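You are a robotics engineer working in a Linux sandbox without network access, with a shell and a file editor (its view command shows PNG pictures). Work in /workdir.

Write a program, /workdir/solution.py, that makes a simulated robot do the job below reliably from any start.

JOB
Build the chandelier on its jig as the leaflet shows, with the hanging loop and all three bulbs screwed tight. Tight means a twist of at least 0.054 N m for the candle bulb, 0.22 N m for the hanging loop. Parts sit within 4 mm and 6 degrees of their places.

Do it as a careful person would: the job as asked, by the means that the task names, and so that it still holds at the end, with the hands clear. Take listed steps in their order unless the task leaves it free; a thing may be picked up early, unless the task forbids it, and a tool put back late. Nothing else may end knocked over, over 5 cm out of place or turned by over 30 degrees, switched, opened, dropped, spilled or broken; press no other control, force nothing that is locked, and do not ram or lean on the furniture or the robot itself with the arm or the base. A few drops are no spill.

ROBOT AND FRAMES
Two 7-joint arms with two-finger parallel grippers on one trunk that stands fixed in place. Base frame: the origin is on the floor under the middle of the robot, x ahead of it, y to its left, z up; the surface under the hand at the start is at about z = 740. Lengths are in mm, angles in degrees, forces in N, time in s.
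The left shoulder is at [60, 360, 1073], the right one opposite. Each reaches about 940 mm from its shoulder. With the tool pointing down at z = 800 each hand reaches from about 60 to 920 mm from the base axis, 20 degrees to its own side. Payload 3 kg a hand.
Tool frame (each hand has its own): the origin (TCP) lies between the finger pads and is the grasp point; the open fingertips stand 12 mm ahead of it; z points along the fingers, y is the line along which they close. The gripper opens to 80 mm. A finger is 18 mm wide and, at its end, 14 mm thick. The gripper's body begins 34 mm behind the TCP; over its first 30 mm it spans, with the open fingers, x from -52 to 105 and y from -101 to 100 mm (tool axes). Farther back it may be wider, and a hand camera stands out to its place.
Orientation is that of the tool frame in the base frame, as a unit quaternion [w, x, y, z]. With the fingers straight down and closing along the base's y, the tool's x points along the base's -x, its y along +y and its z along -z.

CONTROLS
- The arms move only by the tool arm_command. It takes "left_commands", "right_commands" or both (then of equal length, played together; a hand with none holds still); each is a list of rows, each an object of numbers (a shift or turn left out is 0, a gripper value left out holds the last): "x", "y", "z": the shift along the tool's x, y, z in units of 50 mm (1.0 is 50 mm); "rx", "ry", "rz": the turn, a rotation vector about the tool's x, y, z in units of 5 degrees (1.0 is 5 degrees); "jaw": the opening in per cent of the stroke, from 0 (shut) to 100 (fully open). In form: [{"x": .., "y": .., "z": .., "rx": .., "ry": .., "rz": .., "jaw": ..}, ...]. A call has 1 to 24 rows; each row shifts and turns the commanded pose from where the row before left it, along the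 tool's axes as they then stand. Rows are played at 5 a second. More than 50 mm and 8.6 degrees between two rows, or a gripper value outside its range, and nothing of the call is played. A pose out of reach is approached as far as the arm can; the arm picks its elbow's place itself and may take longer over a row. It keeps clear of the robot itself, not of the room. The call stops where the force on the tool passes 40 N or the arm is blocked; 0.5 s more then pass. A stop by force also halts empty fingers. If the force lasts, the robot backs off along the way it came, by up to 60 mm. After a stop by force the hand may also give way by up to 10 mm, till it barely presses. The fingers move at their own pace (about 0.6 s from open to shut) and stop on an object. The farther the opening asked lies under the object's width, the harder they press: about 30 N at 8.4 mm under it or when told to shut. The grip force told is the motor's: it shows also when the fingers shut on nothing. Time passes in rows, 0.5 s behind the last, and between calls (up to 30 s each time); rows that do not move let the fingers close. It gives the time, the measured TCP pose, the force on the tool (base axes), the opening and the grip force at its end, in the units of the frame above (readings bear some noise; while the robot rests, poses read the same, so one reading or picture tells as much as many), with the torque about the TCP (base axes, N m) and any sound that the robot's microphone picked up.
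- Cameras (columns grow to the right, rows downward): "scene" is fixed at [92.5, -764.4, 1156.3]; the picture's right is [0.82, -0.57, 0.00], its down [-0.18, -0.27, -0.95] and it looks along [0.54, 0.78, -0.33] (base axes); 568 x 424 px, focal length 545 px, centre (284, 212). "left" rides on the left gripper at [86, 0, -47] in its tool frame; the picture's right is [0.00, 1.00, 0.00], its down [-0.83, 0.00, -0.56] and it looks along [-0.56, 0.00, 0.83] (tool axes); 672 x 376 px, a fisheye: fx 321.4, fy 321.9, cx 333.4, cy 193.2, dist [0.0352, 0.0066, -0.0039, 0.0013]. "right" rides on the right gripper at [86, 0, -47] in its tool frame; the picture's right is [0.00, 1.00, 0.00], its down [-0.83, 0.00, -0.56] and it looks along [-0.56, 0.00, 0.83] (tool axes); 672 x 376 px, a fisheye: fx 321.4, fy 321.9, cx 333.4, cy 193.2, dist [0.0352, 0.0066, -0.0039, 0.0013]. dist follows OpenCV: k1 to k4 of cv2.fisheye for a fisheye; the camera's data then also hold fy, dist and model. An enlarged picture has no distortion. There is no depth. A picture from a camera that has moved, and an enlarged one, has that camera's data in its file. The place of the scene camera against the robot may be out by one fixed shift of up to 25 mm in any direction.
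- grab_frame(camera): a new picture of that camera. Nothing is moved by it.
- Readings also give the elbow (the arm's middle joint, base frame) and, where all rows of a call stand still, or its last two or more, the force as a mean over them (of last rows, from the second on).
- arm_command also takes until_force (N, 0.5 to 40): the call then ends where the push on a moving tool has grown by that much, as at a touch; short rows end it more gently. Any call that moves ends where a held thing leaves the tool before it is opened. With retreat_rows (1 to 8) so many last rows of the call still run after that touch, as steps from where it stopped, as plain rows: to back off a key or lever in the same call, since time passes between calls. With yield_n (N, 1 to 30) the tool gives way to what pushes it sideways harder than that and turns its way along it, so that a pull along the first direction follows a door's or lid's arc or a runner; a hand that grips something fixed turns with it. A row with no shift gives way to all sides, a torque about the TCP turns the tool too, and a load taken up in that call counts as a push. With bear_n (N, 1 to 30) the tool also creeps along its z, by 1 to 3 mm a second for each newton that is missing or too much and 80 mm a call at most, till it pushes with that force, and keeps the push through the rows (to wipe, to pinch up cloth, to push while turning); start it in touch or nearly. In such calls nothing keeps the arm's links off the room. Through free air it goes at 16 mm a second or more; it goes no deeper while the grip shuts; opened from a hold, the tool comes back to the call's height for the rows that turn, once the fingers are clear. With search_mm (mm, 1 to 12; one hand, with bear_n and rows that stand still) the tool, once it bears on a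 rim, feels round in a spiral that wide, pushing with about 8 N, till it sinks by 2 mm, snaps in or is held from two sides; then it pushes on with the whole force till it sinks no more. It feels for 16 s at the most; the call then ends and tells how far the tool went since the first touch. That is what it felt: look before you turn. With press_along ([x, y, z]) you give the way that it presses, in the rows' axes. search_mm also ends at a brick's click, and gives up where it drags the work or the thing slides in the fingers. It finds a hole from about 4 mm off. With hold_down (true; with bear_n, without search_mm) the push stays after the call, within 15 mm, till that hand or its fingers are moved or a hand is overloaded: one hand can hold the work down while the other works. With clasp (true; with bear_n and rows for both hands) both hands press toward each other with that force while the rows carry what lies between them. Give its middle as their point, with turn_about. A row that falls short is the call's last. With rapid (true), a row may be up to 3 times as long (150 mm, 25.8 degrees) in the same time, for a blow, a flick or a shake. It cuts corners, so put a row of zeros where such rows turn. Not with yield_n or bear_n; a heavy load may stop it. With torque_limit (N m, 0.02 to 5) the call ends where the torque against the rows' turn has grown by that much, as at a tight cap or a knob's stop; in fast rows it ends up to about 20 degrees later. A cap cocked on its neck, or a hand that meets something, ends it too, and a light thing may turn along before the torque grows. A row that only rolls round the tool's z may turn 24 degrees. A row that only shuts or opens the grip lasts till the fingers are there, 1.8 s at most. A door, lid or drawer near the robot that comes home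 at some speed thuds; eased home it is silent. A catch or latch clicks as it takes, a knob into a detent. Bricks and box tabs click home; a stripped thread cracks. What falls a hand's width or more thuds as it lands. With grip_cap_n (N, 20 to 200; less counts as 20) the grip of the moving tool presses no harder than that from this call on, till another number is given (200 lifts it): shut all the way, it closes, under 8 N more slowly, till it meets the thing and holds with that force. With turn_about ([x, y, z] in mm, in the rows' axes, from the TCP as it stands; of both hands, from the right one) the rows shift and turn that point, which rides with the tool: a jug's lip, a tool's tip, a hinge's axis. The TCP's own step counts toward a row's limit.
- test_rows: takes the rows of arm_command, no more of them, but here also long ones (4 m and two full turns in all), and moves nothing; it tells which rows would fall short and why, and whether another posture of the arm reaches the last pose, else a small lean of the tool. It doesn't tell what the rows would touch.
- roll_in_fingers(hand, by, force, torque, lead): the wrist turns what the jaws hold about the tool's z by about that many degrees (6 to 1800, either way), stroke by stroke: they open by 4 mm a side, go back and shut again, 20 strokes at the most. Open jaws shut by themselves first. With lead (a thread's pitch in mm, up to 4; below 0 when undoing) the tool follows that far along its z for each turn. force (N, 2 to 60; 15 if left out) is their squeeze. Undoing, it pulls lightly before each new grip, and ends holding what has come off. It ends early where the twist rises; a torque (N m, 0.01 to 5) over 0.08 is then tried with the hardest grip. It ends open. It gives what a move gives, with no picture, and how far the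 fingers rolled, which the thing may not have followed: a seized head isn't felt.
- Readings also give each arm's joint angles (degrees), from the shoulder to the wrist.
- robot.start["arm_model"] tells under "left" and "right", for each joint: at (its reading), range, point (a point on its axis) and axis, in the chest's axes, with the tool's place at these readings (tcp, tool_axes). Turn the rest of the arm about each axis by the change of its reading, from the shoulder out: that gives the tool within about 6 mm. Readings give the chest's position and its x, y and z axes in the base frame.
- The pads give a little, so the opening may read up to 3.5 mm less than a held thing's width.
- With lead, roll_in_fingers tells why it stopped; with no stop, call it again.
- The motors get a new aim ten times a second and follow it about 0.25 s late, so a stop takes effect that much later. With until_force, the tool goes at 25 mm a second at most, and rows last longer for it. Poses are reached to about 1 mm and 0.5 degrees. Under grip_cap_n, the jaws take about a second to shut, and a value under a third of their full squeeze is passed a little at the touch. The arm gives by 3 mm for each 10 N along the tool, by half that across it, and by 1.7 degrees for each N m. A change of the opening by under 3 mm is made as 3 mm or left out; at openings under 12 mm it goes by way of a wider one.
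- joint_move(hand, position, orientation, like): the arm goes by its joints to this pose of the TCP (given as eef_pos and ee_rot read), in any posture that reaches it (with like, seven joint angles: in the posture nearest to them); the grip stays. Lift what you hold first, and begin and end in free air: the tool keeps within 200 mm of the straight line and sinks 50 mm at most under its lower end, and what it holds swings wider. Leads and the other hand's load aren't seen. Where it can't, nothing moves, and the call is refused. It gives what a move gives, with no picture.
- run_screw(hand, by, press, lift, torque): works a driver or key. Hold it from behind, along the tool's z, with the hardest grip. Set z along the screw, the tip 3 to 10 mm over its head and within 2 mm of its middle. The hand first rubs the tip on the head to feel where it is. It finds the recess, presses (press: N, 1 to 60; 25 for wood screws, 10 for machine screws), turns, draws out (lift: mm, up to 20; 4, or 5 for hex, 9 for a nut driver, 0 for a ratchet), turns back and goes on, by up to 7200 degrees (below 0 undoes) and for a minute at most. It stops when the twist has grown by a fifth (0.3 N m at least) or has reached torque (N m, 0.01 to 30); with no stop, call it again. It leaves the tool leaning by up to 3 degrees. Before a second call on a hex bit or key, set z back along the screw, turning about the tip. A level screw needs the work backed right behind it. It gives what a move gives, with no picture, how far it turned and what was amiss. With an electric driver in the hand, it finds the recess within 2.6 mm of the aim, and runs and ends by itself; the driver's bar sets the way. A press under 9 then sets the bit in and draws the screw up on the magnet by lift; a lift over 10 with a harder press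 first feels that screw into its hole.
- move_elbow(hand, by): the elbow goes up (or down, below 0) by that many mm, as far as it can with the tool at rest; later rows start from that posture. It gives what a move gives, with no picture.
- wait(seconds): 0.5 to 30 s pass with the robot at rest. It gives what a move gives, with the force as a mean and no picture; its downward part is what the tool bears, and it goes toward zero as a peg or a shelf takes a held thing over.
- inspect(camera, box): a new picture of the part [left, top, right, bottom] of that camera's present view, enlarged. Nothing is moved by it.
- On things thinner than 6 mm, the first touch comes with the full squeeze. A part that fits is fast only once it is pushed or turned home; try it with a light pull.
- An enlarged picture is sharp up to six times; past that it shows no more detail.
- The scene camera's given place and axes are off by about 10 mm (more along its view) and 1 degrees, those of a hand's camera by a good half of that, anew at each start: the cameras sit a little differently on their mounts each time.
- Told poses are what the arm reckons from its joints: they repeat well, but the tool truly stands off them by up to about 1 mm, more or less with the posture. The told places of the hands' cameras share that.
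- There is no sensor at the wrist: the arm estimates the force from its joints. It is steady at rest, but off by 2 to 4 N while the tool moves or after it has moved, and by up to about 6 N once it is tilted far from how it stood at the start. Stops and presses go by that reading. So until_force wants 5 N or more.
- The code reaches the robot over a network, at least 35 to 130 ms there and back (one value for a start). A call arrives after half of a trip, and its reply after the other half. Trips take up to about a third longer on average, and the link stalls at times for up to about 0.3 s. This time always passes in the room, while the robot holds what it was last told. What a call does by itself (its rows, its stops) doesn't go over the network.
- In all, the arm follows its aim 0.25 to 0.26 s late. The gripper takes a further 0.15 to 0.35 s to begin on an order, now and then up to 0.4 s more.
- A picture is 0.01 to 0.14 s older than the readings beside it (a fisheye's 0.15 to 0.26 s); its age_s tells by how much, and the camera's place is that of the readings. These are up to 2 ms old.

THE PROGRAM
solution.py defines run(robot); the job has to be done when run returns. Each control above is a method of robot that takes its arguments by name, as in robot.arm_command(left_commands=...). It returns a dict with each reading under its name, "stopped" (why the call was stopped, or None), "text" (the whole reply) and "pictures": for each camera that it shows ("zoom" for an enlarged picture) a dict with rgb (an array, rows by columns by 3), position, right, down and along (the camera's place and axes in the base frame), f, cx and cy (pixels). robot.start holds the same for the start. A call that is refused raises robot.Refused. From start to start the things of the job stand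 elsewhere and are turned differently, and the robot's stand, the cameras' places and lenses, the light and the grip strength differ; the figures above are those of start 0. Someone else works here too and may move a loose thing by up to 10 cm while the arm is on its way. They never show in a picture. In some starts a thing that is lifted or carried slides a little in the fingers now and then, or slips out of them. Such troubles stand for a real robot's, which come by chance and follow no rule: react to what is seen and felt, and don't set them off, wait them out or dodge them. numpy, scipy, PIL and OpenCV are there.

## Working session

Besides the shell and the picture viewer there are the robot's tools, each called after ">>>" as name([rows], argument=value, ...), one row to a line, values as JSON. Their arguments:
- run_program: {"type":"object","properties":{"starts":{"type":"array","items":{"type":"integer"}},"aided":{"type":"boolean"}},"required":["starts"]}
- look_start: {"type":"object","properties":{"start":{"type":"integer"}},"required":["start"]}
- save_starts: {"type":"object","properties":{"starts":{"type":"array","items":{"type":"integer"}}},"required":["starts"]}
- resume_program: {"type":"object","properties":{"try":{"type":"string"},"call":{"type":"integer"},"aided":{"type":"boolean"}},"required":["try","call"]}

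Start 0 reads:
time: 0.0
left_eef_pos: [578.9, 243.9, 1057.9]
left_ee_rot: [-0.001, 0.001, 1.0, 0.0]
left_force: [0.0, 0.0, 0.0]
left_moment: [0.0, 0.0, 0.0]
left_grip_width: 79.9
left_finger_force: 0.1
left_joint angles: [5.0, -1.9, 7.5, 122.7, 0.3, 59.2, 12.3]
left_elbow: [130.1, 342.9, 1391.1]
right_eef_pos: [490.4, -185.4, 1127.8]
right_ee_rot: [0.0, 0.0, 1.0, 0.0]
right_force: [0.0, 0.0, 0.0]
right_moment: [0.0, 0.0, 0.0]
right_grip_width: 79.9
right_finger_force: 0.1
right_joint angles: [11.2, -16.9, 10.0, 128.2, 3.1, 68.5, 19.6]
right_elbow: [43.8, -349.0, 1398.8]
chest position: [-0.0, -0.1, 1072.9]
chest axes: [[1.0, 0.0, 0.0], [0.0, 1.0, 0.0], [0.0, 0.0, 1.0]]
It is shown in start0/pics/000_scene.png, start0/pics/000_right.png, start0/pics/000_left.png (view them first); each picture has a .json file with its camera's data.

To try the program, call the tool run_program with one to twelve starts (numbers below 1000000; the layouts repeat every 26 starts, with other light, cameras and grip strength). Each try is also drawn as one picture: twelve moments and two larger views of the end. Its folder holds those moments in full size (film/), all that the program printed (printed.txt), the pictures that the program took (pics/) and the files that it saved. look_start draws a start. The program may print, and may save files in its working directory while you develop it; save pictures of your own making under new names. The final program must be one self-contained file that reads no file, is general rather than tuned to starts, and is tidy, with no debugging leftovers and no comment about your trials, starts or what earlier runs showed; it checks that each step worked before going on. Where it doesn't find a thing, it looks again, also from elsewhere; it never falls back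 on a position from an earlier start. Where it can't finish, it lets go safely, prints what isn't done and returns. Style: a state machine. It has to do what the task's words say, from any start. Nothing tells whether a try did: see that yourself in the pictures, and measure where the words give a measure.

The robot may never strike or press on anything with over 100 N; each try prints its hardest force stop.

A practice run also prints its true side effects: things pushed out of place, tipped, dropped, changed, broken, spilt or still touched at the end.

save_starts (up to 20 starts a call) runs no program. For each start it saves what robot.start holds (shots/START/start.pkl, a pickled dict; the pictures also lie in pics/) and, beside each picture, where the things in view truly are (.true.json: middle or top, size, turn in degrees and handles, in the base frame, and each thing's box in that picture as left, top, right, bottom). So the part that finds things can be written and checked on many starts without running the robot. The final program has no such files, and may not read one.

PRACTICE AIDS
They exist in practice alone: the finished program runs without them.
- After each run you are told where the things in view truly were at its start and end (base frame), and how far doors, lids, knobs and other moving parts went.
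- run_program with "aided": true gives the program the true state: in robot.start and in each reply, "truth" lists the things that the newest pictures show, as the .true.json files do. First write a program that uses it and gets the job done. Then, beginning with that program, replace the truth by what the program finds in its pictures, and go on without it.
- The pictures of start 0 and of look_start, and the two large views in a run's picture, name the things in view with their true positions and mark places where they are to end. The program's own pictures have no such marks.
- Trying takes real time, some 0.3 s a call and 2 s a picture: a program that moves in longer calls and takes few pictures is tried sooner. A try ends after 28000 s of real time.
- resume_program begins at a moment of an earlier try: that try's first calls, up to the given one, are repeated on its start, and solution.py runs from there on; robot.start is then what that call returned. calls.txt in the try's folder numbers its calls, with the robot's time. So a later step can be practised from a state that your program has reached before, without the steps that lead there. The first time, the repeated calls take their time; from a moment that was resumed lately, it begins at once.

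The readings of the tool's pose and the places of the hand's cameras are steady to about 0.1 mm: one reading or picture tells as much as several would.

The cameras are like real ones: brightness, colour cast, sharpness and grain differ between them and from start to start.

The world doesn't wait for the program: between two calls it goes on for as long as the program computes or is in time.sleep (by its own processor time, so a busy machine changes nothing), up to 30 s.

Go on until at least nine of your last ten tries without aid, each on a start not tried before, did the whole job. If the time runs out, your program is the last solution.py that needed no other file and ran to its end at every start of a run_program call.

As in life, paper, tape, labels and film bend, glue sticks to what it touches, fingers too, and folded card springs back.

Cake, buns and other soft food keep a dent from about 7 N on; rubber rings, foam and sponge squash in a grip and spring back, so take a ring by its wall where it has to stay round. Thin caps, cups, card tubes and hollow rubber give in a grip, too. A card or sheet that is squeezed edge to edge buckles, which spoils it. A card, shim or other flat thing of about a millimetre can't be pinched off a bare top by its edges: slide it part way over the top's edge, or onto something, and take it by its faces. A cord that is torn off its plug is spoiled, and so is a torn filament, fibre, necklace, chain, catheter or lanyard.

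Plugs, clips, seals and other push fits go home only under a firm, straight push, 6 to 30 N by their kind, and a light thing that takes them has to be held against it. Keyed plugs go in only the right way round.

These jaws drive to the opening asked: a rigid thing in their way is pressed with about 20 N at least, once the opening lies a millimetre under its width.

```bash
cd /workdir; ls -laR . | head -50; cat start0/pics/*.json; nproc; free -g; python3 -c "import cv2, scipy, numpy; print(cv2.__version__, scipy.__version__, numpy.__version__)"
```

```text
.:
total 16
drwxr-xr-x  4 agent agent 4096 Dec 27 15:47 .
drwxr-xr-x 22 root  root  4096 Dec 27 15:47 ..
drwxr-xr-x  2 agent agent 4096 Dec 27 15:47 pics
drwxr-xr-x  3 agent agent 4096 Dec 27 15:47 start0

./pics:
total 8
drwxr-xr-x 2 agent agent 4096 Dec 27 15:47 .
drwxr-xr-x 4 agent agent 4096 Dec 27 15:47 ..

./start0:
total 12
drwxr-xr-x 3 agent agent 4096 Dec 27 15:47 .
drwxr-xr-x 4 agent agent 4096 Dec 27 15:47 ..
drwxr-xr-x 2 agent agent 4096 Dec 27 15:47 pics

./start0/pics:
total 1108
drwxr-xr-x 2 agent agent   4096 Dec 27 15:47 .
drwxr-xr-x 3 agent agent   4096 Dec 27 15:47 ..
-rw-r--r-- 1 agent agent    270 Jan  1  1970 000_left.json
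-rw-r--r-- 1 agent agent 381627 Jan  1  1970 000_left.png
-rw-r--r-- 1 agent agent    269 Jan  1  1970 000_right.json
-rw-r--r-- 1 agent agent 356159 Jan  1  1970 000_right.png
-rw-r--r-- 1 agent agent    194 Jan  1  1970 000_scene.json
-rw-r--r-- 1 agent agent 370672 Jan  1  1970 000_scene.png
{"position": [492.5, 244.2, 1105.9], "right": [0.0017, 1.0, 0.0003], "down": [0.8284, -0.0016, 0.5602], "along": [0.5602, -0.0007, -0.8284], "f": 321.4, "cx": 333.4, "cy": 193.2, "fy": 321.9, "dist": [0.0352, 0.0066, -0.0039, 0.0013], "model": "fisheye", "age_s": 0.205}{"position": [404.6, -186.0, 1174.0], "right": [0.0001, 1.0, 0.0005], "down": [0.8275, -0.0004, 0.5614], "along": [0.5614, 0.0003, -0.8275], "f": 321.4, "cx": 333.4, "cy": 193.2, "fy": 321.9, "dist": [0.0352, 0.0066, -0.0039, 0.0013], "model": "fisheye", "age_s": 0.18}{"position": [92.5, -764.4, 1156.3], "right": [0.8228, -0.5683, 0.0], "down": [-0.185, -0.2678, -0.9456], "along": [0.5374, 0.778, -0.3254], "f": 544.6, "cx": 284.0, "cy": 212.0, "age_s": 0.021}2
               total        used        free      shared  buff/cache   available
Mem:               3           0           3           0           0           3
Swap:              0           0           0
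4.12.0 1.16.1 2.3.5
```

View /workdir/start0/pics/000_scene.png

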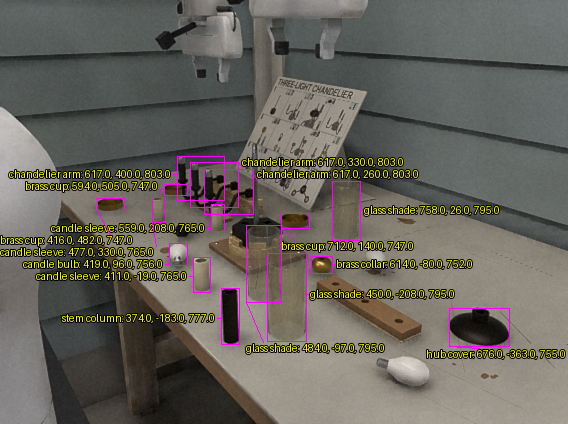

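View /workdir/start0/pics/000_right.png

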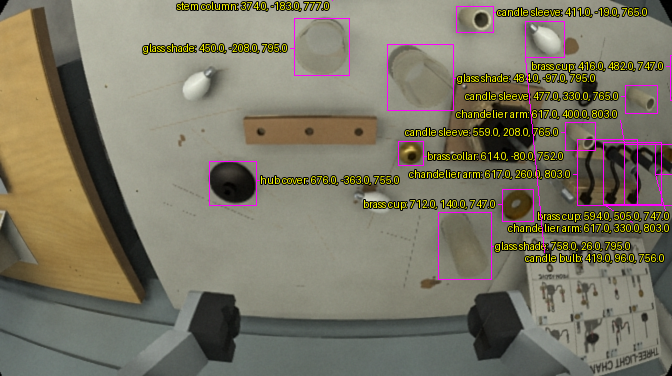

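View /workdir/start0/pics/000_left.png

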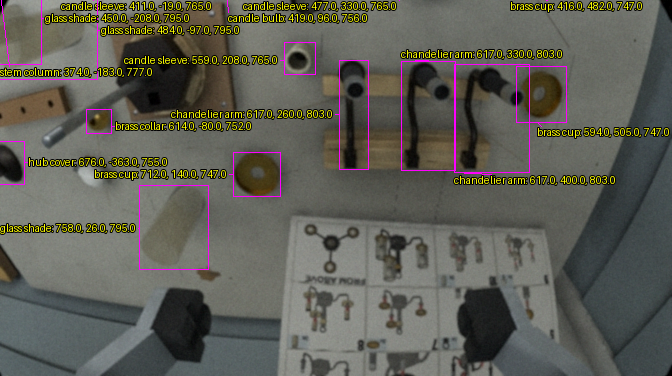

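>>> save_starts(starts=[0,1,2,3,4,5,6,7,8,9,10,11,12])

```text
shots/0: start.pkl, pics/000_scene.true.json, pics/000_right.true.json, pics/000_left.true.json
shots/1: start.pkl, pics/000_scene.true.json, pics/000_right.true.json, pics/000_left.true.json
shots/2: start.pkl, pics/000_scene.true.json, pics/000_right.true.json, pics/000_left.true.json
shots/3: start.pkl, pics/000_scene.true.json, pics/000_right.true.json, pics/000_left.true.json
shots/4: start.pkl, pics/000_scene.true.json, pics/000_right.true.json, pics/000_left.true.json
shots/5: start.pkl, pics/000_scene.true.json, pics/000_right.true.json, pics/000_left.true.json
shots/6: start.pkl, pics/000_scene.true.json, pics/000_right.true.json, pics/000_left.true.json
shots/7: start.pkl, pics/000_scene.true.json, pics/000_right.true.json, pics/000_left.true.json
shots/8: start.pkl, pics/000_scene.true.json, pics/000_right.true.json, pics/000_left.true.json
shots/9: start.pkl, pics/000_scene.true.json, pics/000_right.true.json, pics/000_left.true.json
shots/10: start.pkl, pics/000_scene.true.json, pics/000_right.true.json, pics/000_left.true.json
shots/11: start.pkl, pics/000_scene.true.json, pics/000_right.true.json, pics/000_left.true.json
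shots/12: start.pkl, pics/000_scene.true.json, pics/000_right.true.json, pics/000_left.true.json
```

>>> look_start(start=1)

```text
time: 0.0
left_eef_pos: [581.4, 315.1, 1044.3]
left_ee_rot: [-0.001, 0.0, 1.0, 0.0]
left_force: [0.0, 0.0, 0.0]
left_moment: [0.0, 0.0, 0.0]
left_grip_width: 79.9
left_finger_force: 0.0
left_joint angles: [4.5, -2.4, 0.4, 125.6, 0.0, 56.9, 4.9]
left_elbow: [129.0, 354.1, 1392.3]
right_eef_pos: [575.9, -153.7, 1042.2]
right_ee_rot: [0.0, 0.0, 1.0, 0.0]
right_force: [0.0, 0.0, 0.0]
right_moment: [0.0, 0.0, 0.0]
right_grip_width: 79.9
right_finger_force: 0.0
right_joint angles: [17.1, 3.0, 4.8, 119.3, -0.3, 57.8, 22.0]
right_elbow: [152.0, -323.9, 1384.0]
chest position: [-0.1, 0.1, 1073.0]
chest axes: [[1.0, 0.0004, 0.0], [-0.0004, 1.0, 0.0], [0.0, 0.0, 1.0]]
head pan, tilt: [-12.5, 52.0]
pictures: runs/002_start1/pics/000_scene.png, runs/002_start1/pics/000_right.png, runs/002_start1/pics/000_left.png
```

```bash
cd /workdir; cat shots/0/pics/*.true.json; echo; python3 -c "
import pickle
s=pickle.load(open('shots/0/start.pkl','rb'))
for k,v in s.items():
    if k!='pictures': print(k,':',v)
for k,v in s['pictures'].items(): print(k,{a:(b if a!='rgb' else b.shape) for a,b in v.items()})
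"
```

```text
{"time_s": 0.0, "things": [{"name": "chandelier arm", "centre": [617.0, 260.0, 803.0], "size": [120.0, 26.0, 110.0], "yaw": -180.0, "tilt": 0, "foot_top_z": [748.0, 858.0], "box": [339, 60, 368, 169]}, {"name": "brass cup", "centre": [712.0, 140.0, 747.0], "size": [60.0, 60.0, 14.0], "yaw": 62.0, "tilt": 0, "foot_top_z": [740.0, 754.0], "box": [233, 152, 280, 196]}, {"name": "candle sleeve", "centre": [559.0, 208.0, 765.0], "size": [25.0, 25.0, 51.0], "yaw": 173.0, "tilt": 0, "foot_top_z": [740.0, 791.0], "box": [284, 42, 315, 74]}, {"name": "glass shade", "centre": [758.0, 26.0, 795.0], "size": [54.0, 54.0, 110.0], "yaw": 4.0, "tilt": 0, "foot_top_z": [740.0, 850.0], "box": [139, 185, 208, 269]}, {"name": "chandelier arm", "centre": [617.0, 330.0, 803.0], "size": [120.0, 26.0, 110.0], "yaw": -180.0, "tilt": 0, "foot_top_z": [748.0, 858.0], "box": [401, 61, 455, 170]}, {"name": "brass cup", "centre": [594.0, 505.0, 747.0], "size": [60.0, 60.0, 14.0], "yaw": -76.0, "tilt": 0, "foot_top_z": [740.0, 754.0], "box": [516, 66, 566, 122]}, {"name": "candle sleeve", "centre": [411.0, -19.0, 765.0], "size": [25.0, 25.0, 51.0], "yaw": 6.0, "tilt": 0, "foot_top_z": [740.0, 791.0], "box": [61, -74, 126, -18]}, {"name": "glass shade", "centre": [484.0, -97.0, 795.0], "size": [54.0, 54.0, 110.0], "yaw": -119.0, "tilt": 0, "foot_top_z": [740.0, 850.0], "box": [-17, -16, 97, 79]}, {"name": "chandelier arm", "centre": [617.0, 400.0, 803.0], "size": [120.0, 26.0, 110.0], "yaw": -180.0, "tilt": 0, "foot_top_z": [748.0, 858.0], "box": [454, 64, 529, 172]}, {"name": "brass cup", "centre": [416.0, 482.0, 747.0], "size": [60.0, 60.0, 14.0], "yaw": 149.0, "tilt": 0, "foot_top_z": [740.0, 754.0], "box": [510, -89, 585, -13]}, {"name": "candle sleeve", "centre": [477.0, 330.0, 765.0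], "size": [25.0, 25.0, 51.0], "yaw": 36.0, "tilt": 0, "foot_top_z": [740.0, 791.0], "box": [403, -37, 444, -5]}, {"name": "glass shade", "centre": [450.0, -208.0, 795.0], "size": [54.0, 54.0, 110.0], "yaw": 84.0, "tilt": 0, "foot_top_z": [740.0, 850.0], "box": [-36, -19, 41, 64]}, {"name": "hub cover", "centre": [676.0, -363.0, 755.0], "size": [82.0, 82.0, 30.0], "yaw": -179.0, "tilt": 0, "foot_top_z": [740.0, 770.0], "box": [-8, 141, 24, 184]}, {"name": "stem column", "centre": [374.0, -183.0, 777.0], "size": [22.0, 22.0, 75.0], "yaw": -20.0, "tilt": 0, "foot_top_z": [740.0, 815.0], "box": [-16, -61, 34, -7]}, {"name": "brass collar", "centre": [614.0, -80.0, 752.0], "size": [36.0, 36.0, 24.0], "yaw": 87.0, "tilt": 0, "foot_top_z": [740.0, 764.0], "box": [86, 109, 111, 133]}, {"name": "candle bulb", "centre": [419.0, 96.0, 756.0], "size": [32.0, 32.0, 64.0], "yaw": -26.0, "tilt": 90, "foot_top_z": [733.0, 779.0], "box": [152, -86, 224, -35]}]}{"time_s": 0.0, "things": [{"name": "chandelier arm", "centre": [617.0, 260.0, 803.0], "size": [120.0, 26.0, 110.0], "yaw": -180.0, "tilt": 0, "foot_top_z": [748.0, 858.0], "box": [577, 139, 637, 205]}, {"name": "brass cup", "centre": [712.0, 140.0, 747.0], "size": [60.0, 60.0, 14.0], "yaw": 62.0, "tilt": 0, "foot_top_z": [740.0, 754.0], "box": [502, 189, 533, 221]}, {"name": "candle sleeve", "centre": [559.0, 208.0, 765.0], "size": [25.0, 25.0, 51.0], "yaw": 173.0, "tilt": 0, "foot_top_z": [740.0, 791.0], "box": [565, 122, 595, 150]}, {"name": "glass shade", "centre": [758.0, 26.0, 795.0], "size": [54.0, 54.0, 110.0], "yaw": 4.0, "tilt": 0, "foot_top_z": [740.0, 850.0], "box": [438, 212, 491, 279]}, {"name": "chandelier arm", "centre": [617.0, 330.0, 803.0], "size": [120.0, 26.0, 110.0], "yaw": -180.0, "tilt": 0, "foot_top_z": [748.0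, 858.0], "box": [603, 142, 661, 204]}, {"name": "brass cup", "centre": [594.0, 505.0, 747.0], "size": [60.0, 60.0, 14.0], "yaw": -76.0, "tilt": 0, "foot_top_z": [740.0, 754.0], "box": [655, 144, 675, 174]}, {"name": "candle sleeve", "centre": [411.0, -19.0, 765.0], "size": [25.0, 25.0, 51.0], "yaw": 6.0, "tilt": 0, "foot_top_z": [740.0, 791.0], "box": [456, 6, 493, 32]}, {"name": "glass shade", "centre": [484.0, -97.0, 795.0], "size": [54.0, 54.0, 110.0], "yaw": -119.0, "tilt": 0, "foot_top_z": [740.0, 850.0], "box": [387, 44, 453, 110]}, {"name": "chandelier arm", "centre": [617.0, 400.0, 803.0], "size": [120.0, 26.0, 110.0], "yaw": -180.0, "tilt": 0, "foot_top_z": [748.0, 858.0], "box": [624, 144, 682, 205]}, {"name": "brass cup", "centre": [416.0, 482.0, 747.0], "size": [60.0, 60.0, 14.0], "yaw": 149.0, "tilt": 0, "foot_top_z": [740.0, 754.0], "box": [670, 55, 702, 100]}, {"name": "candle sleeve", "centre": [477.0, 330.0, 765.0], "size": [25.0, 25.0, 51.0], "yaw": 36.0, "tilt": 0, "foot_top_z": [740.0, 791.0], "box": [625, 85, 657, 113]}, {"name": "glass shade", "centre": [450.0, -208.0, 795.0], "size": [54.0, 54.0, 110.0], "yaw": 84.0, "tilt": 0, "foot_top_z": [740.0, 850.0], "box": [294, 18, 349, 75]}, {"name": "hub cover", "centre": [676.0, -363.0, 755.0], "size": [82.0, 82.0, 30.0], "yaw": -179.0, "tilt": 0, "foot_top_z": [740.0, 770.0], "box": [209, 161, 256, 205]}, {"name": "stem column", "centre": [374.0, -183.0, 777.0], "size": [22.0, 22.0, 75.0], "yaw": -20.0, "tilt": 0, "foot_top_z": [740.0, 815.0], "box": [336, -35, 359, -12]}, {"name": "brass collar", "centre": [614.0, -80.0, 752.0], "size": [36.0, 36.0, 24.0], "yaw": 87.0, "tilt": 0, "foot_top_z": [740.0, 764.0], "box": [398, 141, 423, 165]}, {"name": "candle bulb", "centre": [419.0, 96.0, 756.0], "size":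 [32.0, 32.0, 64.0], "yaw": -26.0, "tilt": 90, "foot_top_z": [733.0, 779.0], "box": [525, 21, 564, 57]}]}{"time_s": 0.0, "things": [{"name": "chandelier arm", "centre": [617.0, 260.0, 803.0], "size": [120.0, 26.0, 110.0], "yaw": -180.0, "tilt": 0, "foot_top_z": [748.0, 858.0], "box": [204, 169, 253, 214]}, {"name": "brass cup", "centre": [712.0, 140.0, 747.0], "size": [60.0, 60.0, 14.0], "yaw": 62.0, "tilt": 0, "foot_top_z": [740.0, 754.0], "box": [281, 213, 309, 228]}, {"name": "candle sleeve", "centre": [559.0, 208.0, 765.0], "size": [25.0, 25.0, 51.0], "yaw": 173.0, "tilt": 0, "foot_top_z": [740.0, 791.0], "box": [211, 204, 224, 231]}, {"name": "glass shade", "centre": [758.0, 26.0, 795.0], "size": [54.0, 54.0, 110.0], "yaw": 4.0, "tilt": 0, "foot_top_z": [740.0, 850.0], "box": [332, 181, 360, 240]}, {"name": "chandelier arm", "centre": [617.0, 330.0, 803.0], "size": [120.0, 26.0, 110.0], "yaw": -180.0, "tilt": 0, "foot_top_z": [748.0, 858.0], "box": [190, 162, 238, 207]}, {"name": "brass cup", "centre": [594.0, 505.0, 747.0], "size": [60.0, 60.0, 14.0], "yaw": -76.0, "tilt": 0, "foot_top_z": [740.0, 754.0], "box": [164, 184, 187, 195]}, {"name": "candle sleeve", "centre": [411.0, -19.0, 765.0], "size": [25.0, 25.0, 51.0], "yaw": 6.0, "tilt": 0, "foot_top_z": [740.0, 791.0], "box": [193, 257, 210, 292]}, {"name": "glass shade", "centre": [484.0, -97.0, 795.0], "size": [54.0, 54.0, 110.0], "yaw": -119.0, "tilt": 0, "foot_top_z": [740.0, 850.0], "box": [246, 225, 281, 302]}, {"name": "chandelier arm", "centre": [617.0, 400.0, 803.0], "size": [120.0, 26.0, 110.0], "yaw": -180.0, "tilt": 0, "foot_top_z": [748.0, 858.0], "box": [177, 156, 224, 200]}, {"name": "brass cup", "centre": [416.0, 482.0, 747.0], "size": [60.0, 60.0, 14.0], "yaw": 149.0, "tilt": 0, "foot_top_z": [740.0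, 754.0], "box": [97, 198, 124, 211]}, {"name": "candle sleeve", "centre": [477.0, 330.0, 765.0], "size": [25.0, 25.0, 51.0], "yaw": 36.0, "tilt": 0, "foot_top_z": [740.0, 791.0], "box": [152, 197, 165, 222]}, {"name": "glass shade", "centre": [450.0, -208.0, 795.0], "size": [54.0, 54.0, 110.0], "yaw": 84.0, "tilt": 0, "foot_top_z": [740.0, 850.0], "box": [267, 253, 306, 341]}, {"name": "hub cover", "centre": [676.0, -363.0, 755.0], "size": [82.0, 82.0, 30.0], "yaw": -179.0, "tilt": 0, "foot_top_z": [740.0, 770.0], "box": [449, 308, 509, 346]}, {"name": "stem column", "centre": [374.0, -183.0, 777.0], "size": [22.0, 22.0, 75.0], "yaw": -20.0, "tilt": 0, "foot_top_z": [740.0, 815.0], "box": [221, 288, 239, 344]}, {"name": "brass collar", "centre": [614.0, -80.0, 752.0], "size": [36.0, 36.0, 24.0], "yaw": 87.0, "tilt": 0, "foot_top_z": [740.0, 764.0], "box": [311, 256, 332, 273]}, {"name": "candle bulb", "centre": [419.0, 96.0, 756.0], "size": [32.0, 32.0, 64.0], "yaw": -26.0, "tilt": 90, "foot_top_z": [733.0, 779.0], "box": [169, 243, 187, 265]}]}
stopped : None
text : time: 0.0
left_eef_pos: [578.9, 243.9, 1057.9]
left_ee_rot: [-0.001, 0.001, 1.0, 0.0]
left_force: [0.0, 0.0, 0.0]
left_moment: [0.0, 0.0, 0.0]
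left_grip_width: 79.9
left_finger_force: 0.1
left_joint angles: [5.0, -1.9, 7.5, 122.7, 0.3, 59.2, 12.3]
left_elbow: [130.1, 342.9, 1391.1]
right_eef_pos: [490.4, -185.4, 1127.8]
right_ee_rot: [0.0, 0.0, 1.0, 0.0]
right_force: [0.0, 0.0, 0.0]
right_moment: [0.0, 0.0, 0.0]
right_grip_width: 79.9
right_finger_force: 0.1
right_joint angles: [11.2, -16.9, 10.0, 128.2, 3.1, 68.5, 19.6]
right_elbow: [43.8, -349.0, 1398.8]
chest position: [-0.0, -0.1, 1072.9]
chest axes: [[1.0, 0.0, 0.0], [0.0, 1.0, 0.0], [0.0, 0.0, 1.0]]
time : 0.0
left_eef_pos : [578.9, 243.9, 1057.9]
left_ee_rot : [-0.001, 0.001, 1.0, 0.0]
left_force : [0.0, 0.0, 0.0]
left_moment : [0.0, 0.0, 0.0]
left_grip_width : 79.9
left_finger_force : 0.1
left_joint angles : [5.0, -1.9, 7.5, 122.7, 0.3, 59.2, 12.3]
left_elbow : [130.1, 342.9, 1391.1]
right_eef_pos : [490.4, -185.4, 1127.8]
right_ee_rot : [0.0, 0.0, 1.0, 0.0]
right_force : [0.0, 0.0, 0.0]
right_moment : [0.0, 0.0, 0.0]
right_grip_width : 79.9
right_finger_force : 0.1
right_joint angles : [11.2, -16.9, 10.0, 128.2, 3.1, 68.5, 19.6]
right_elbow : [43.8, -349.0, 1398.8]
chest position : [-0.0, -0.1, 1072.9]
chest axes : [[1.0, 0.0, 0.0], [0.0, 1.0, 0.0], [0.0, 0.0, 1.0]]
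arm_model : {'left': {'at': [5.02, -1.85, 7.52, 122.74, 0.3, 59.17, 12.29], 'range': [[-164.0, 164.0], [-99.0, 99.0], [-164.0, 164.0], [6.0, 174.0], [-164.0, 164.0], [-33.0, 179.0], [-209.0, 119.0]], 'point': [[60.0, 360.0, 0.0], [60.0, 360.0, 0.0], [49.8, 360.9, 315.8], [130.3, 343.0, 318.5], [493.4, 262.8, 192.1], [493.4, 262.8, 192.1], [579.2, 243.9, 85.0]], 'axis': [[0.0, 0.0, -1.0], [0.0876, 0.9962, 0.0], [0.0322, -0.0028, -0.9995], [0.2171, 0.9761, 0.0042], [-0.8381, 0.1842, 0.5135], [0.2145, 0.9767, -0.0002], [0.0012, 0.0, 1.0]], 'slides': [False, False, False, False, False, False, False], 'tcp': [579.1, 243.9, -15.0], 'tool_axes': [[-1.0, 0.0017, 0.0012], [0.0017, 1.0, 0.0], [-0.0012, 0.0, -1.0]]}, 'right': {'at': [11.15, -16.87, 9.95, 128.16, 3.1, 68.46, 19.55], 'range': [[-164.0, 164.0], [-99.0, 99.0], [-164.0, 164.0], [6.0, 174.0], [-164.0, 164.0], [-33.0, 179.0], [-209.0, 119.0]], 'point': [[60.0, -360.0, 0.0], [60.0, -360.0, 0.0], [-30.0, -377.7, 302.4], [43.6, -348.7, 326.0], [407.2, -214.9, 261.9], [407.2, -214.9, 261.9], [490.2, -185.4, 154.9]], 'axis': [[0.0, 0.0, 1.0], [-0.1934, 0.9811, 0.0], [-0.2847, -0.0561, 0.957], [-0.3528, 0.9344, -0.0501], [0.8768, 0.3113, -0.3665], [-0.3346, 0.9424, 0.0001], [0.0005, 0.0003, -1.0]], 'slides': [False, False, False, False, False, False, False], 'tcp': [490.3, -185.3, 54.9], 'tool_axes': [[-1.0, 0.0001, -0.0005], [0.0001, 1.0, 0.0003], [0.0005, 0.0003, -1.0]]}}
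scene {'position': array([  92.5, -764.4, 1156.3]), 'right': array([ 0.8228, -0.5683,  0.    ]), 'down': array([-0.185 , -0.2678, -0.9456]), 'along': array([ 0.5374,  0.778 , -0.3254]), 'f': 544.6, 'cx': 284.0, 'cy': 212.0, 'age_s': 0.021, 'rgb': (424, 568, 3)}
right {'position': array([ 404.6, -186. , 1174. ]), 'right': array([1.e-04, 1.e+00, 5.e-04]), 'down': array([ 8.275e-01, -4.000e-04,  5.614e-01]), 'along': array([ 5.614e-01,  3.000e-04, -8.275e-01]), 'f': 321.4, 'cx': 333.4, 'cy': 193.2, 'fy': 321.9, 'dist': array([ 0.0352,  0.0066, -0.0039,  0.0013]), 'model': 'fisheye', 'age_s': 0.18, 'rgb': (376, 672, 3)}
left {'position': array([ 492.5,  244.2, 1105.9]), 'right': array([1.7e-03, 1.0e+00, 3.0e-04]), 'down': array([ 0.8284, -0.0016,  0.5602]), 'along': array([ 5.602e-01, -7.000e-04, -8.284e-01]), 'f': 321.4, 'cx': 333.4, 'cy': 193.2, 'fy': 321.9, 'dist': array([ 0.0352,  0.0066, -0.0039,  0.0013]), 'model': 'fisheye', 'age_s': 0.205, 'rgb': (376, 672, 3)}
```

View /workdir/runs/002_start1/pics/000_scene.png

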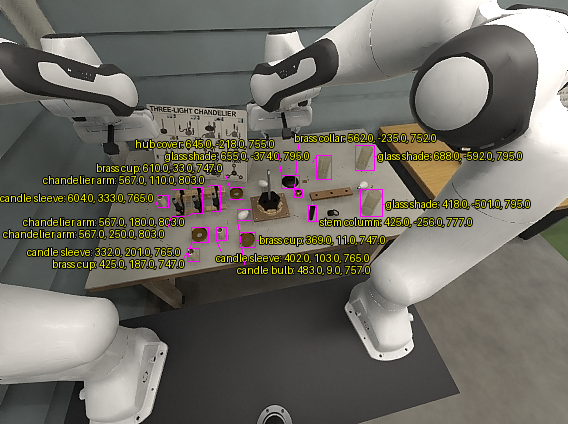

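>>> save_starts(starts=[13,14,15,16,17,18,19,20,21,22,23,24,25])

```text
shots/13: start.pkl, pics/000_scene.true.json, pics/000_right.true.json, pics/000_left.true.json
shots/14: start.pkl, pics/000_scene.true.json, pics/000_right.true.json, pics/000_left.true.json
shots/15: start.pkl, pics/000_scene.true.json, pics/000_right.true.json, pics/000_left.true.json
shots/16: start.pkl, pics/000_scene.true.json, pics/000_right.true.json, pics/000_left.true.json
shots/17: start.pkl, pics/000_scene.true.json, pics/000_right.true.json, pics/000_left.true.json
shots/18: start.pkl, pics/000_scene.true.json, pics/000_right.true.json, pics/000_left.true.json
shots/19: start.pkl, pics/000_scene.true.json, pics/000_right.true.json, pics/000_left.true.json
shots/20: start.pkl, pics/000_scene.true.json, pics/000_right.true.json, pics/000_left.true.json
shots/21: start.pkl, pics/000_scene.true.json, pics/000_right.true.json, pics/000_left.true.json
shots/22: start.pkl, pics/000_scene.true.json, pics/000_right.true.json, pics/000_left.true.json
shots/23: start.pkl, pics/000_scene.true.json, pics/000_right.true.json, pics/000_left.true.json
shots/24: start.pkl, pics/000_scene.true.json, pics/000_right.true.json, pics/000_left.true.json
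shots/25: start.pkl, pics/000_scene.true.json, pics/000_right.true.json, pics/000_left.true.json
```

```bash
cd /workdir; mkdir -p tmp; cat > tmp/mont.py <<'E'
import pickle, numpy as np, cv2, sys
def mont(ims, cols, name):
    h=max(i.shape[0] for i in ims); w=max(i.shape[1] for i in ims)
    rows=(len(ims)+cols-1)//cols
    M=np.zeros((rows*h,cols*w,3),np.uint8)
    for k,i in enumerate(ims):
        M[k//cols*h:k//cols*h+i.shape[0],k%cols*w:k%cols*w+i.shape[1]]=i
    cv2.imwrite(name,M[:,:,::-1])
if __name__=='__main__':
    S=[pickle.load(open(f'shots/{i}/start.pkl','rb')) for i in range(12)]
    mont([s['pictures']['scene']['rgb'] for s in S],3,'tmp/scenes.png')
    for i,s in enumerate(S): print(i,s['left_eef_pos'],s['right_eef_pos'],s['pictures']['scene']['position'],s['pictures']['scene']['f'],s['pictures']['left']['f'],s['pictures']['left'].get('model'),s['pictures']['left']['rgb'].shape,s['pictures']['left']['position'],s['chest position'])
E
python3 tmp/mont.py
```

```text
0 [578.9, 243.9, 1057.9] [490.4, -185.4, 1127.8] [  92.5 -764.4 1156.3] 544.6 321.4 fisheye (376, 672, 3) [ 492.5  244.2 1105.9] [-0.0, -0.1, 1072.9]
1 [581.4, 315.1, 1044.3] [575.9, -153.7, 1042.2] [ -66.6  -21.6 1475.8] 223.8 321.4 fisheye (376, 672, 3) [ 496.3  314.9 1092. ] [-0.1, 0.1, 1073.0]
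2 [469.2, 276.3, 1055.3] [637.8, -257.8, 1111.5] [ 114.    -2.9 1810.8] 555.0 321.4 fisheye (376, 672, 3) [ 382.5  276.5 1103. ] [0.1, -0.0, 1073.1]
3 [483.9, 307.9, 1073.2] [661.7, -148.3, 1106.4] [ 441.5   79.4 1863.6] 514.5 321.4 fisheye (376, 672, 3) [ 399.1  307.8 1120.8] [0.1, -0.1, 1072.9]
4 [447.6, 387.0, 1028.2] [528.2, -134.3, 1026.7] [ 409.2  287.  1853.3] 582.5 321.4 fisheye (376, 672, 3) [ 361.6  387.6 1076. ] [-0.1, 0.1, 1073.1]
5 [640.2, 241.6, 1085.8] [574.2, -194.1, 1047.9] [ -215.5 -1512.1  2298.8] 582.5 321.4 fisheye (376, 672, 3) [ 556.1  240.6 1130.5] [0.0, -0.1, 1073.2]
6 [484.3, 239.6, 1105.0] [508.4, -91.4, 1119.9] [ 208.5 -829.7 1319.8] 577.3 321.4 fisheye (376, 672, 3) [ 398.1  240.1 1152.5] [0.0, -0.2, 1073.1]
7 [569.4, 291.4, 1023.6] [529.1, -224.8, 1075.7] [-151.1 -789.6 1287.3] 582.5 321.4 fisheye (376, 672, 3) [ 482.9  291.8 1071.2] [0.0, -0.1, 1073.2]
8 [495.3, 306.1, 1109.6] [672.3, -163.7, 1049.6] [ -59.4   16.  1483.3] 272.6 321.4 fisheye (376, 672, 3) [ 409.2  307.1 1157. ] [0.0, 0.2, 1073.0]
9 [489.3, 446.8, 1109.1] [535.9, -94.8, 1049.4] [ 190.6 -217.9 2199.6] 553.6 321.4 fisheye (376, 672, 3) [ 403.2  447.8 1156.7] [0.1, -0.1, 1073.2]
10 [441.8, 279.1, 1094.6] [573.7, -124.6, 1117.9] [ 446.2  204.6 1903.1] 449.6 321.4 fisheye (376, 672, 3) [ 356.4  278.  1141.3] [-0.1, 0.1, 1073.0]
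11 [486.2, 207.7, 1051.7] [604.0, -260.3, 1081.1] [ 164.  -888.5 1465.6] 518.8 321.4 fisheye (376, 672, 3) [ 401.   206.6 1099.2] [-0.0, -0.0, 1072.9]
```

View /workdir/tmp/scenes.png

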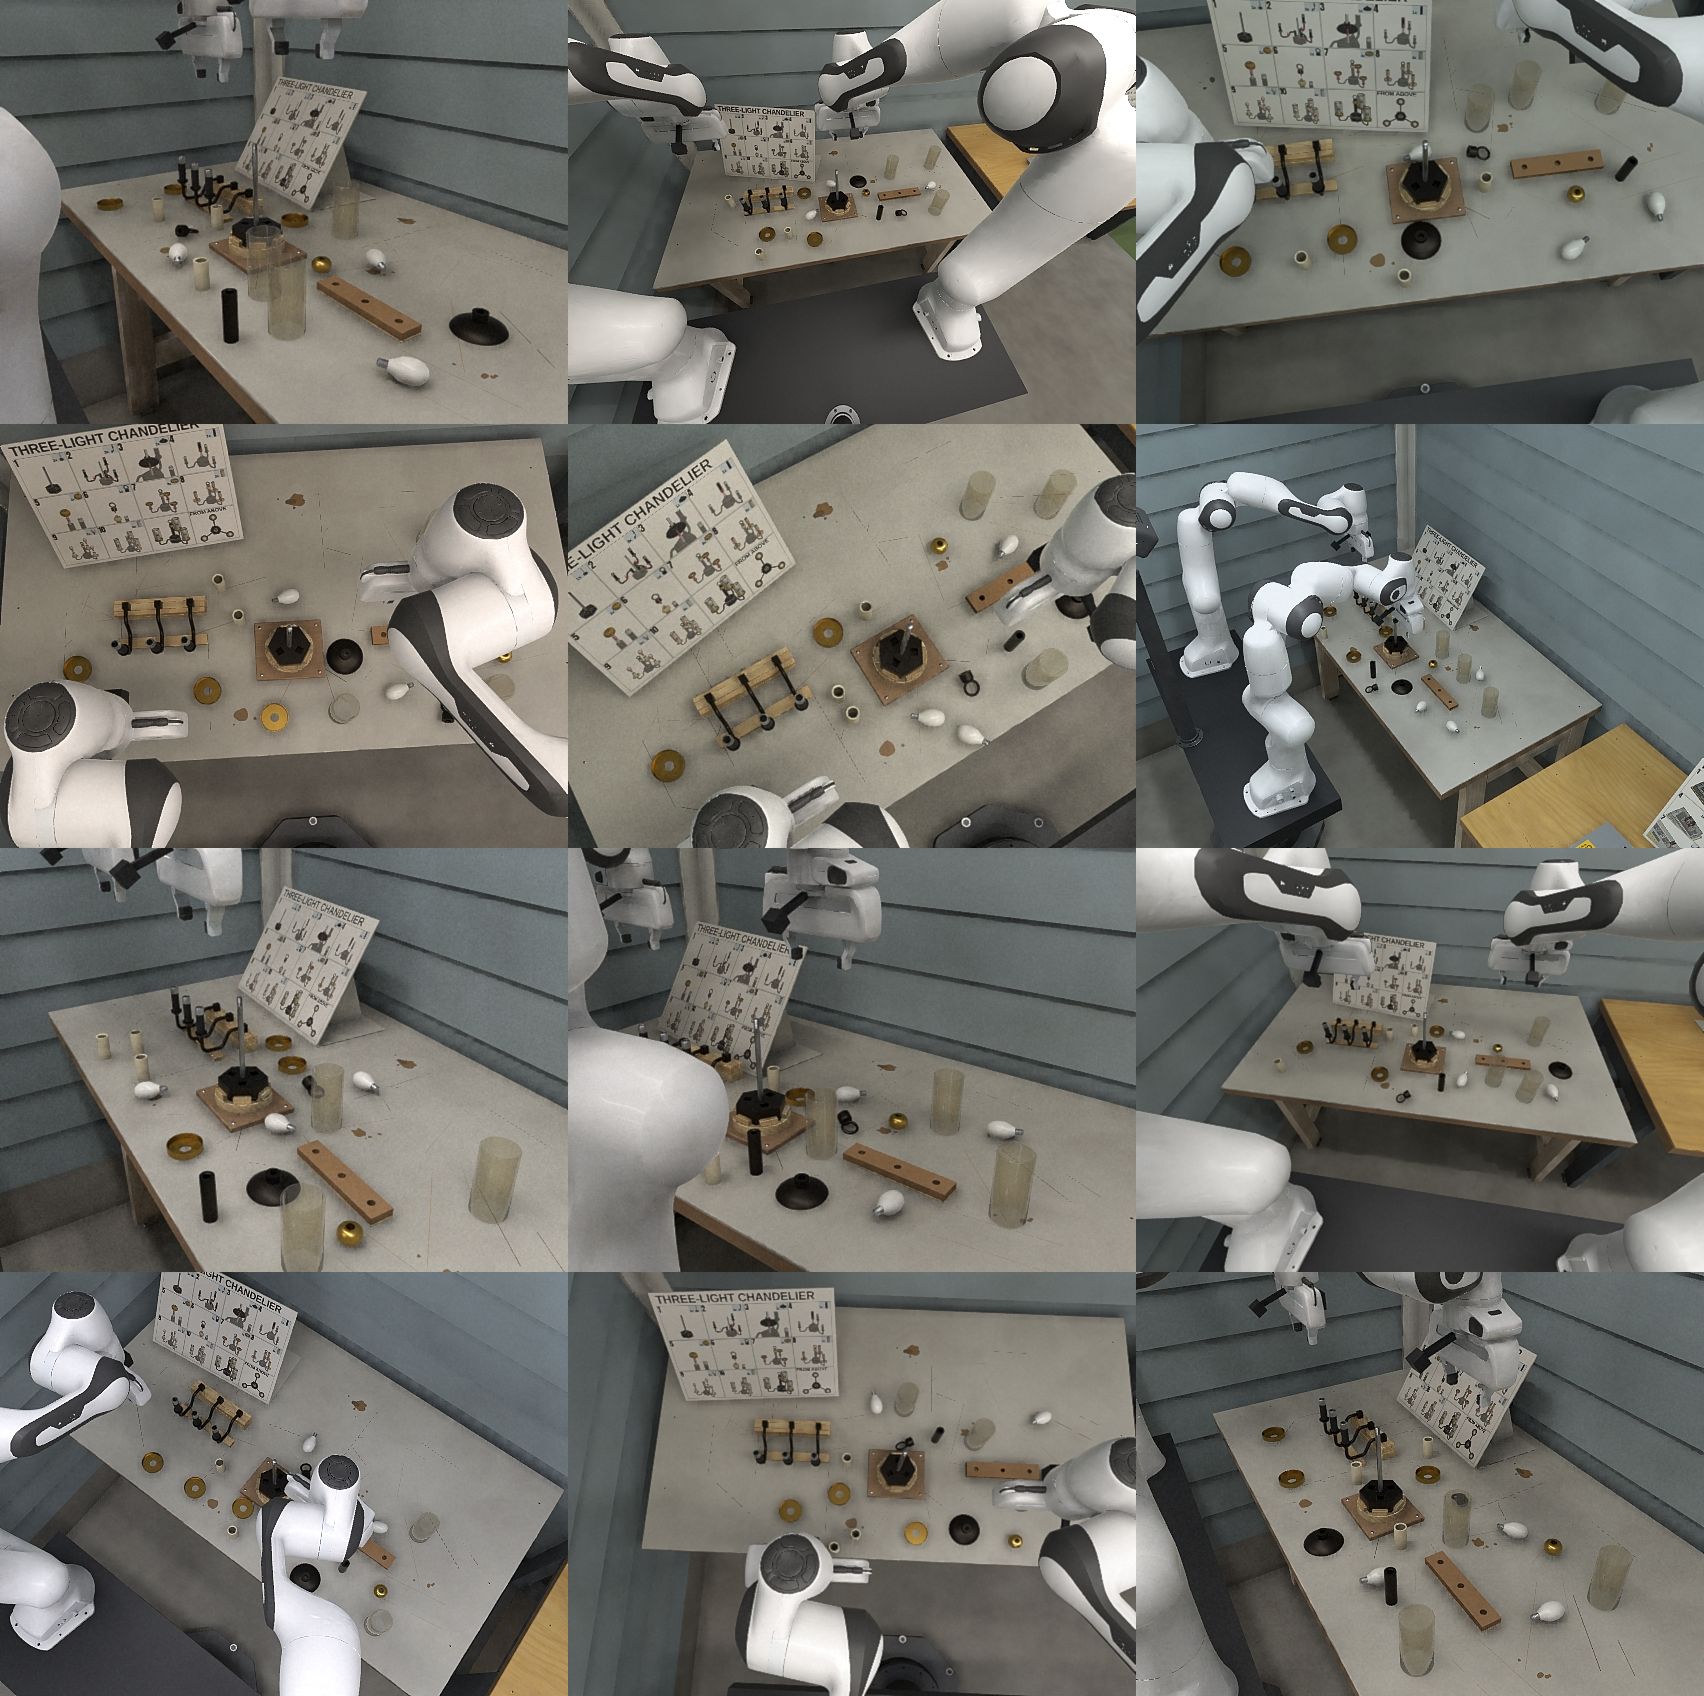

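```bash
cd /workdir; cat > tmp/base.py <<'E'
import numpy as np, cv2, math, pickle
from scipy.spatial.transform import Rotation as Rot

def q2R(q): return Rot.from_quat([q[1],q[2],q[3],q[0]]).as_matrix()
def R2q(R):
    q=Rot.from_matrix(R).as_quat(); return [q[3],q[0],q[1],q[2]]
def Rz(a): return Rot.from_euler('z',a,degrees=True).as_matrix()
def Ry(a): return Rot.from_euler('y',a,degrees=True).as_matrix()
def Rx(a): return Rot.from_euler('x',a,degrees=True).as_matrix()
DOWN=np.diag([-1.,1,-1])
class Bot:
    def __init__(s,robot):
        s.r=robot; s.last=robot.start
    def pose(s,h): return np.array(s.last[h+'_eef_pos'],float), q2R(s.last[h+'_ee_rot'])
    def rows(s,p0,R0,p1,R1,step=45,astep=8):
        rv=Rot.from_matrix(R0.T@R1).as_rotvec()
        n=max(1,int(math.ceil(max(np.linalg.norm(p1-p0)/step,np.degrees(np.linalg.norm(rv))/astep))))
        out=[];R=R0
        for i in range(n):
            d=R.T@(p1-p0)/n/50; a=np.degrees(rv)/n/5
            out.append(dict(x=d[0],y=d[1],z=d[2],rx=a[0],ry=a[1],rz=a[2]))
            R=R@Rot.from_rotvec(rv/n).as_matrix()
        return [{k:float(v) for k,v in r.items()} for r in out]
    def cmd(s,h,rows,**k):
        s.last=s.r.arm_command(**{h+'_commands':rows},**k); return s.last
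    def move(s,h,p,R=None,step=45,astep=8,**k):
        p0,R0=s.pose(h)
        if R is None: R=R0
        rows=s.rows(p0,R0,np.array(p,float),R,step,astep)
        for i in range(0,len(rows),24):
            r=s.cmd(h,rows[i:i+24],**k)
            if r['stopped']: print('stopped',r['stopped']); break
        return r
    def jaw(s,h,mm,**k): return s.cmd(h,[dict(jaw=mm/80*100)],**k)
E
cat tmp/base.py > solution.py; cat >> solution.py <<'E'
def run(robot):
    b=Bot(robot)
    print(robot.start.get('truth'))
    r=b.move('left',[640,290,1000],DOWN@Ry(-20))
    print(r['text']); print(r.keys()); print(r['pictures'].keys())
    r=robot.grab_frame(camera='left'); print(r['text'])
    r=robot.inspect(camera='left',box=[200,50,480,300]); print(r['text']); print({k:v for k,v in r['pictures']['zoom'].items() if k!='rgb'}, r['pictures']['zoom']['rgb'].shape)
    r=robot.inspect(camera='scene',box=[230,70,380,220]); print(r['text'])
E
```

```text
(no output)
```

>>> run_program(starts=[0], aided=true)

```text
start 0: the program ran to its end; ended at 2 s after 4 calls; force stops 0; side effects: none; picture: runs/004_start0/film.png
truly, at the start (base frame, mm): chandelier arm middle [617.0, 260.0, 803.0], turned -180.0 degrees; brass cup middle [712.0, 140.0, 747.0], turned 62.0 degrees; candle sleeve middle [559.0, 208.0, 765.0], turned 173.0 degrees; glass shade middle [758.0, 26.0, 795.0], turned 4.0 degrees; chandelier arm middle [617.0, 330.0, 803.0], turned -180.0 degrees; brass cup middle [594.0, 505.0, 747.0], turned -76.0 degrees; candle sleeve middle [411.0, -19.0, 765.0], turned 6.0 degrees; glass shade middle [484.0, -97.0, 795.0], turned -119.0 degrees; chandelier arm middle [617.0, 400.0, 803.0], turned -180.0 degrees; brass cup middle [416.0, 482.0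, 747.0], turned 149.0 degrees; candle sleeve middle [477.0, 330.0, 765.0], turned 36.0 degrees; glass shade middle [450.0, -208.0, 795.0], turned 84.0 degrees; hub cover middle [676.0, -363.0, 755.0], turned -179.0 degrees; stem column middle [374.0, -183.0, 777.0], turned -20.0 degrees; brass collar middle [614.0, -80.0, 752.0], turned 87.0 degrees; candle bulb middle [419.0, 96.0, 756.0], turned -26.0 degrees
truly, at the end (base frame, mm): chandelier arm middle [617.0, 260.0, 803.0], turned -180.0 degrees; brass cup middle [712.0, 140.0, 747.0], turned 62.0 degrees; candle sleeve middle [559.0, 208.0, 765.0], turned 173.0 degrees; glass shade middle [758.0, 26.0, 795.0], turned 4.0 degrees; chandelier arm middle [617.0, 330.0, 803.0], turned -180.0 degrees; brass cup middle [594.0, 505.0, 747.0], turned -76.0 degrees; candle sleeve middle [411.0, -19.0, 765.0], turned 6.0 degrees; glass shade middle [484.0, -97.0, 795.0], turned -119.0 degrees; chandelier arm middle [617.0, 400.0, 803.0], turned -180.0 degrees; brass cup middle [416.0, 482.0, 747.0], turned 149.0 degrees; candle sleeve middle [477.0, 330.0, 765.0], turned 36.0 degrees; glass shade middle [450.0, -208.0, 795.0], turned 84.0 degrees; hub cover middle [676.0, -363.0, 755.0], turned -179.0 degrees; stem column middle [374.0, -183.0, 777.0], turned -20.0 degrees; brass collar middle [614.0, -80.0, 752.0], turned 87.0 degrees; candle bulb middle [419.0, 96.0, 756.0], turned -26.0 degrees
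ntre': [416.0, 482.0, 747.0], 'size': [60.0, 60.0, 14.0], 'yaw': 149.0, 'tilt': 0, 'foot_top_z': [740.0, 754.0]}, {'name': 'candle sleeve', 'centre': [477.0, 330.0, 765.0], 'size': [25.0, 25.0, 51.0], 'yaw': 36.0, 'tilt': 0, 'foot_top_z': [740.0, 791.0]}, {'name': 'glass shade', 'centre': [450.0, -208.0, 795.0], 'size': [54.0, 54.0, 110.0], 'yaw': 84.0, 'tilt': 0, 'foot_top_z': [740.0, 850.0]}, {'name': 'hub cover', 'centre': [676.0, -363.0, 755.0], 'size': [82.0, 82.0, 30.0], 'yaw': -179.0, 'tilt': 0, 'foot_top_z': [740.0, 770.0]}, {'name': 'stem column', 'centre': [374.0, -183.0, 777.0], 'size': [22.0, 22.0, 75.0], 'yaw': -20.0, 'tilt': 0, 'foot_top_z': [740.0, 815.0]}, {'name': 'brass collar', 'centre': [614.0, -80.0, 752.0], 'size': [36.0, 36.0, 24.0], 'yaw': 87.0, 'tilt': 0, 'foot_top_z': [740.0, 764.0]}, {'name': 'candle bulb', 'centre': [419.0, 96.0, 756.0], 'size': [32.0, 32.0, 64.0], 'yaw': -26.0, 'tilt': 90, 'foot_top_z': [733.0, 779.0]}]
time: 1.2
left_eef_pos: [639.6, 289.5, 1000.7]
left_ee_rot: [0.172, 0.001, 0.985, -0.002]
left_force: [-1.5, -0.3, -1.4]
left_moment: [0.0, -0.23, -0.14]
left_grip_width: 79.9
left_finger_force: 0.1
left_joint angles: [2.3, 4.0, 4.7, 131.7, -5.8, 24.8, 11.6]
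left_elbow: [163.2, 348.9, 1383.0]
right_eef_pos: [490.2, -185.4, 1127.9]
right_ee_rot: [0.0, 0.0, 1.0, 0.0]
right_force: [-0.5, -0.2, -0.2]
right_moment: [0.03, -0.1, -0.03]
right_grip_width: 79.9
right_finger_force: 0.1
right_joint angles: [11.2, -16.9, 10.0, 128.2, 3.1, 68.5, 19.6]
right_elbow: [43.8, -349.0, 1398.8]
left joints allow a turn about the tool's z of: [220.0, -100.0]
chest position: [-0.1, -0.2, 1072.9]
chest axes: [[1.0, 0.0, 0.0001], [0.0, 1.0, 0.0001], [-0.0001, -0.0001, 1.0]]
dict_keys(['stopped', 'text', 'time', 'left_eef_pos', 'left_ee_rot', 'left_force', 'left_moment', 'left_grip_width', 'left_finger_force', 'left_joint angles', 'left_elbow', 'right_eef_pos', 'right_ee_rot', 'right_force', 'right_moment', 'right_grip_width', 'right_finger_force', 'right_joint angles', 'right_elbow', "left joints allow a turn about the tool's z of", 'chest position', 'chest axes', 'truth', 'pictures'])
dict_keys([])
taken
2.12 times; it has an f, cx and cy of its own
{'position': array([ 541.9,  290.3, 1015.8]), 'right': array([ 0.0018,  1.    , -0.0023]), 'down': array([0.5872, 0.0009, 0.8094]), 'along': array([ 0.8094, -0.0028, -0.5872]), 'f': 681.2, 'cx': 317.9, 'cy': 383.4, 'age_s': 0.181} (672, 672, 3)
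2.83 times; it has an f, cx and cy of its own
```

```bash
cd /workdir; ls -R runs/004_start0; cat runs/004_start0/calls.txt
```

```text
runs/004_start0:
calls.txt
film
film.png
pics
printed.txt
solution.py

runs/004_start0/film:
00_0s.png
01_0s.png
02_0s.png
03_0s.png
04_0s.png
05_0s.png
06_2s.png
07_2s.png
08_2s.png
09_2s.png
10_2s.png
11_2s.png

runs/004_start0/pics:
000_left.json
000_left.png
000_right.json
000_right.png
000_scene.json
000_scene.png
002_left.json
002_left.png
003_zoom.json
003_zoom.png
004_zoom.json
004_zoom.png
1 1.2 s arm_command
2 1.3 s grab_frame
3 1.5 s inspect
4 1.6 s inspect
```

View /workdir/runs/004_start0/pics/002_left.png

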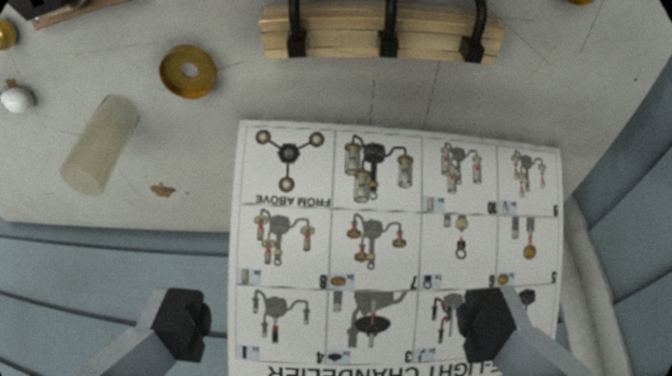

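View /workdir/runs/004_start0/pics/003_zoom.png

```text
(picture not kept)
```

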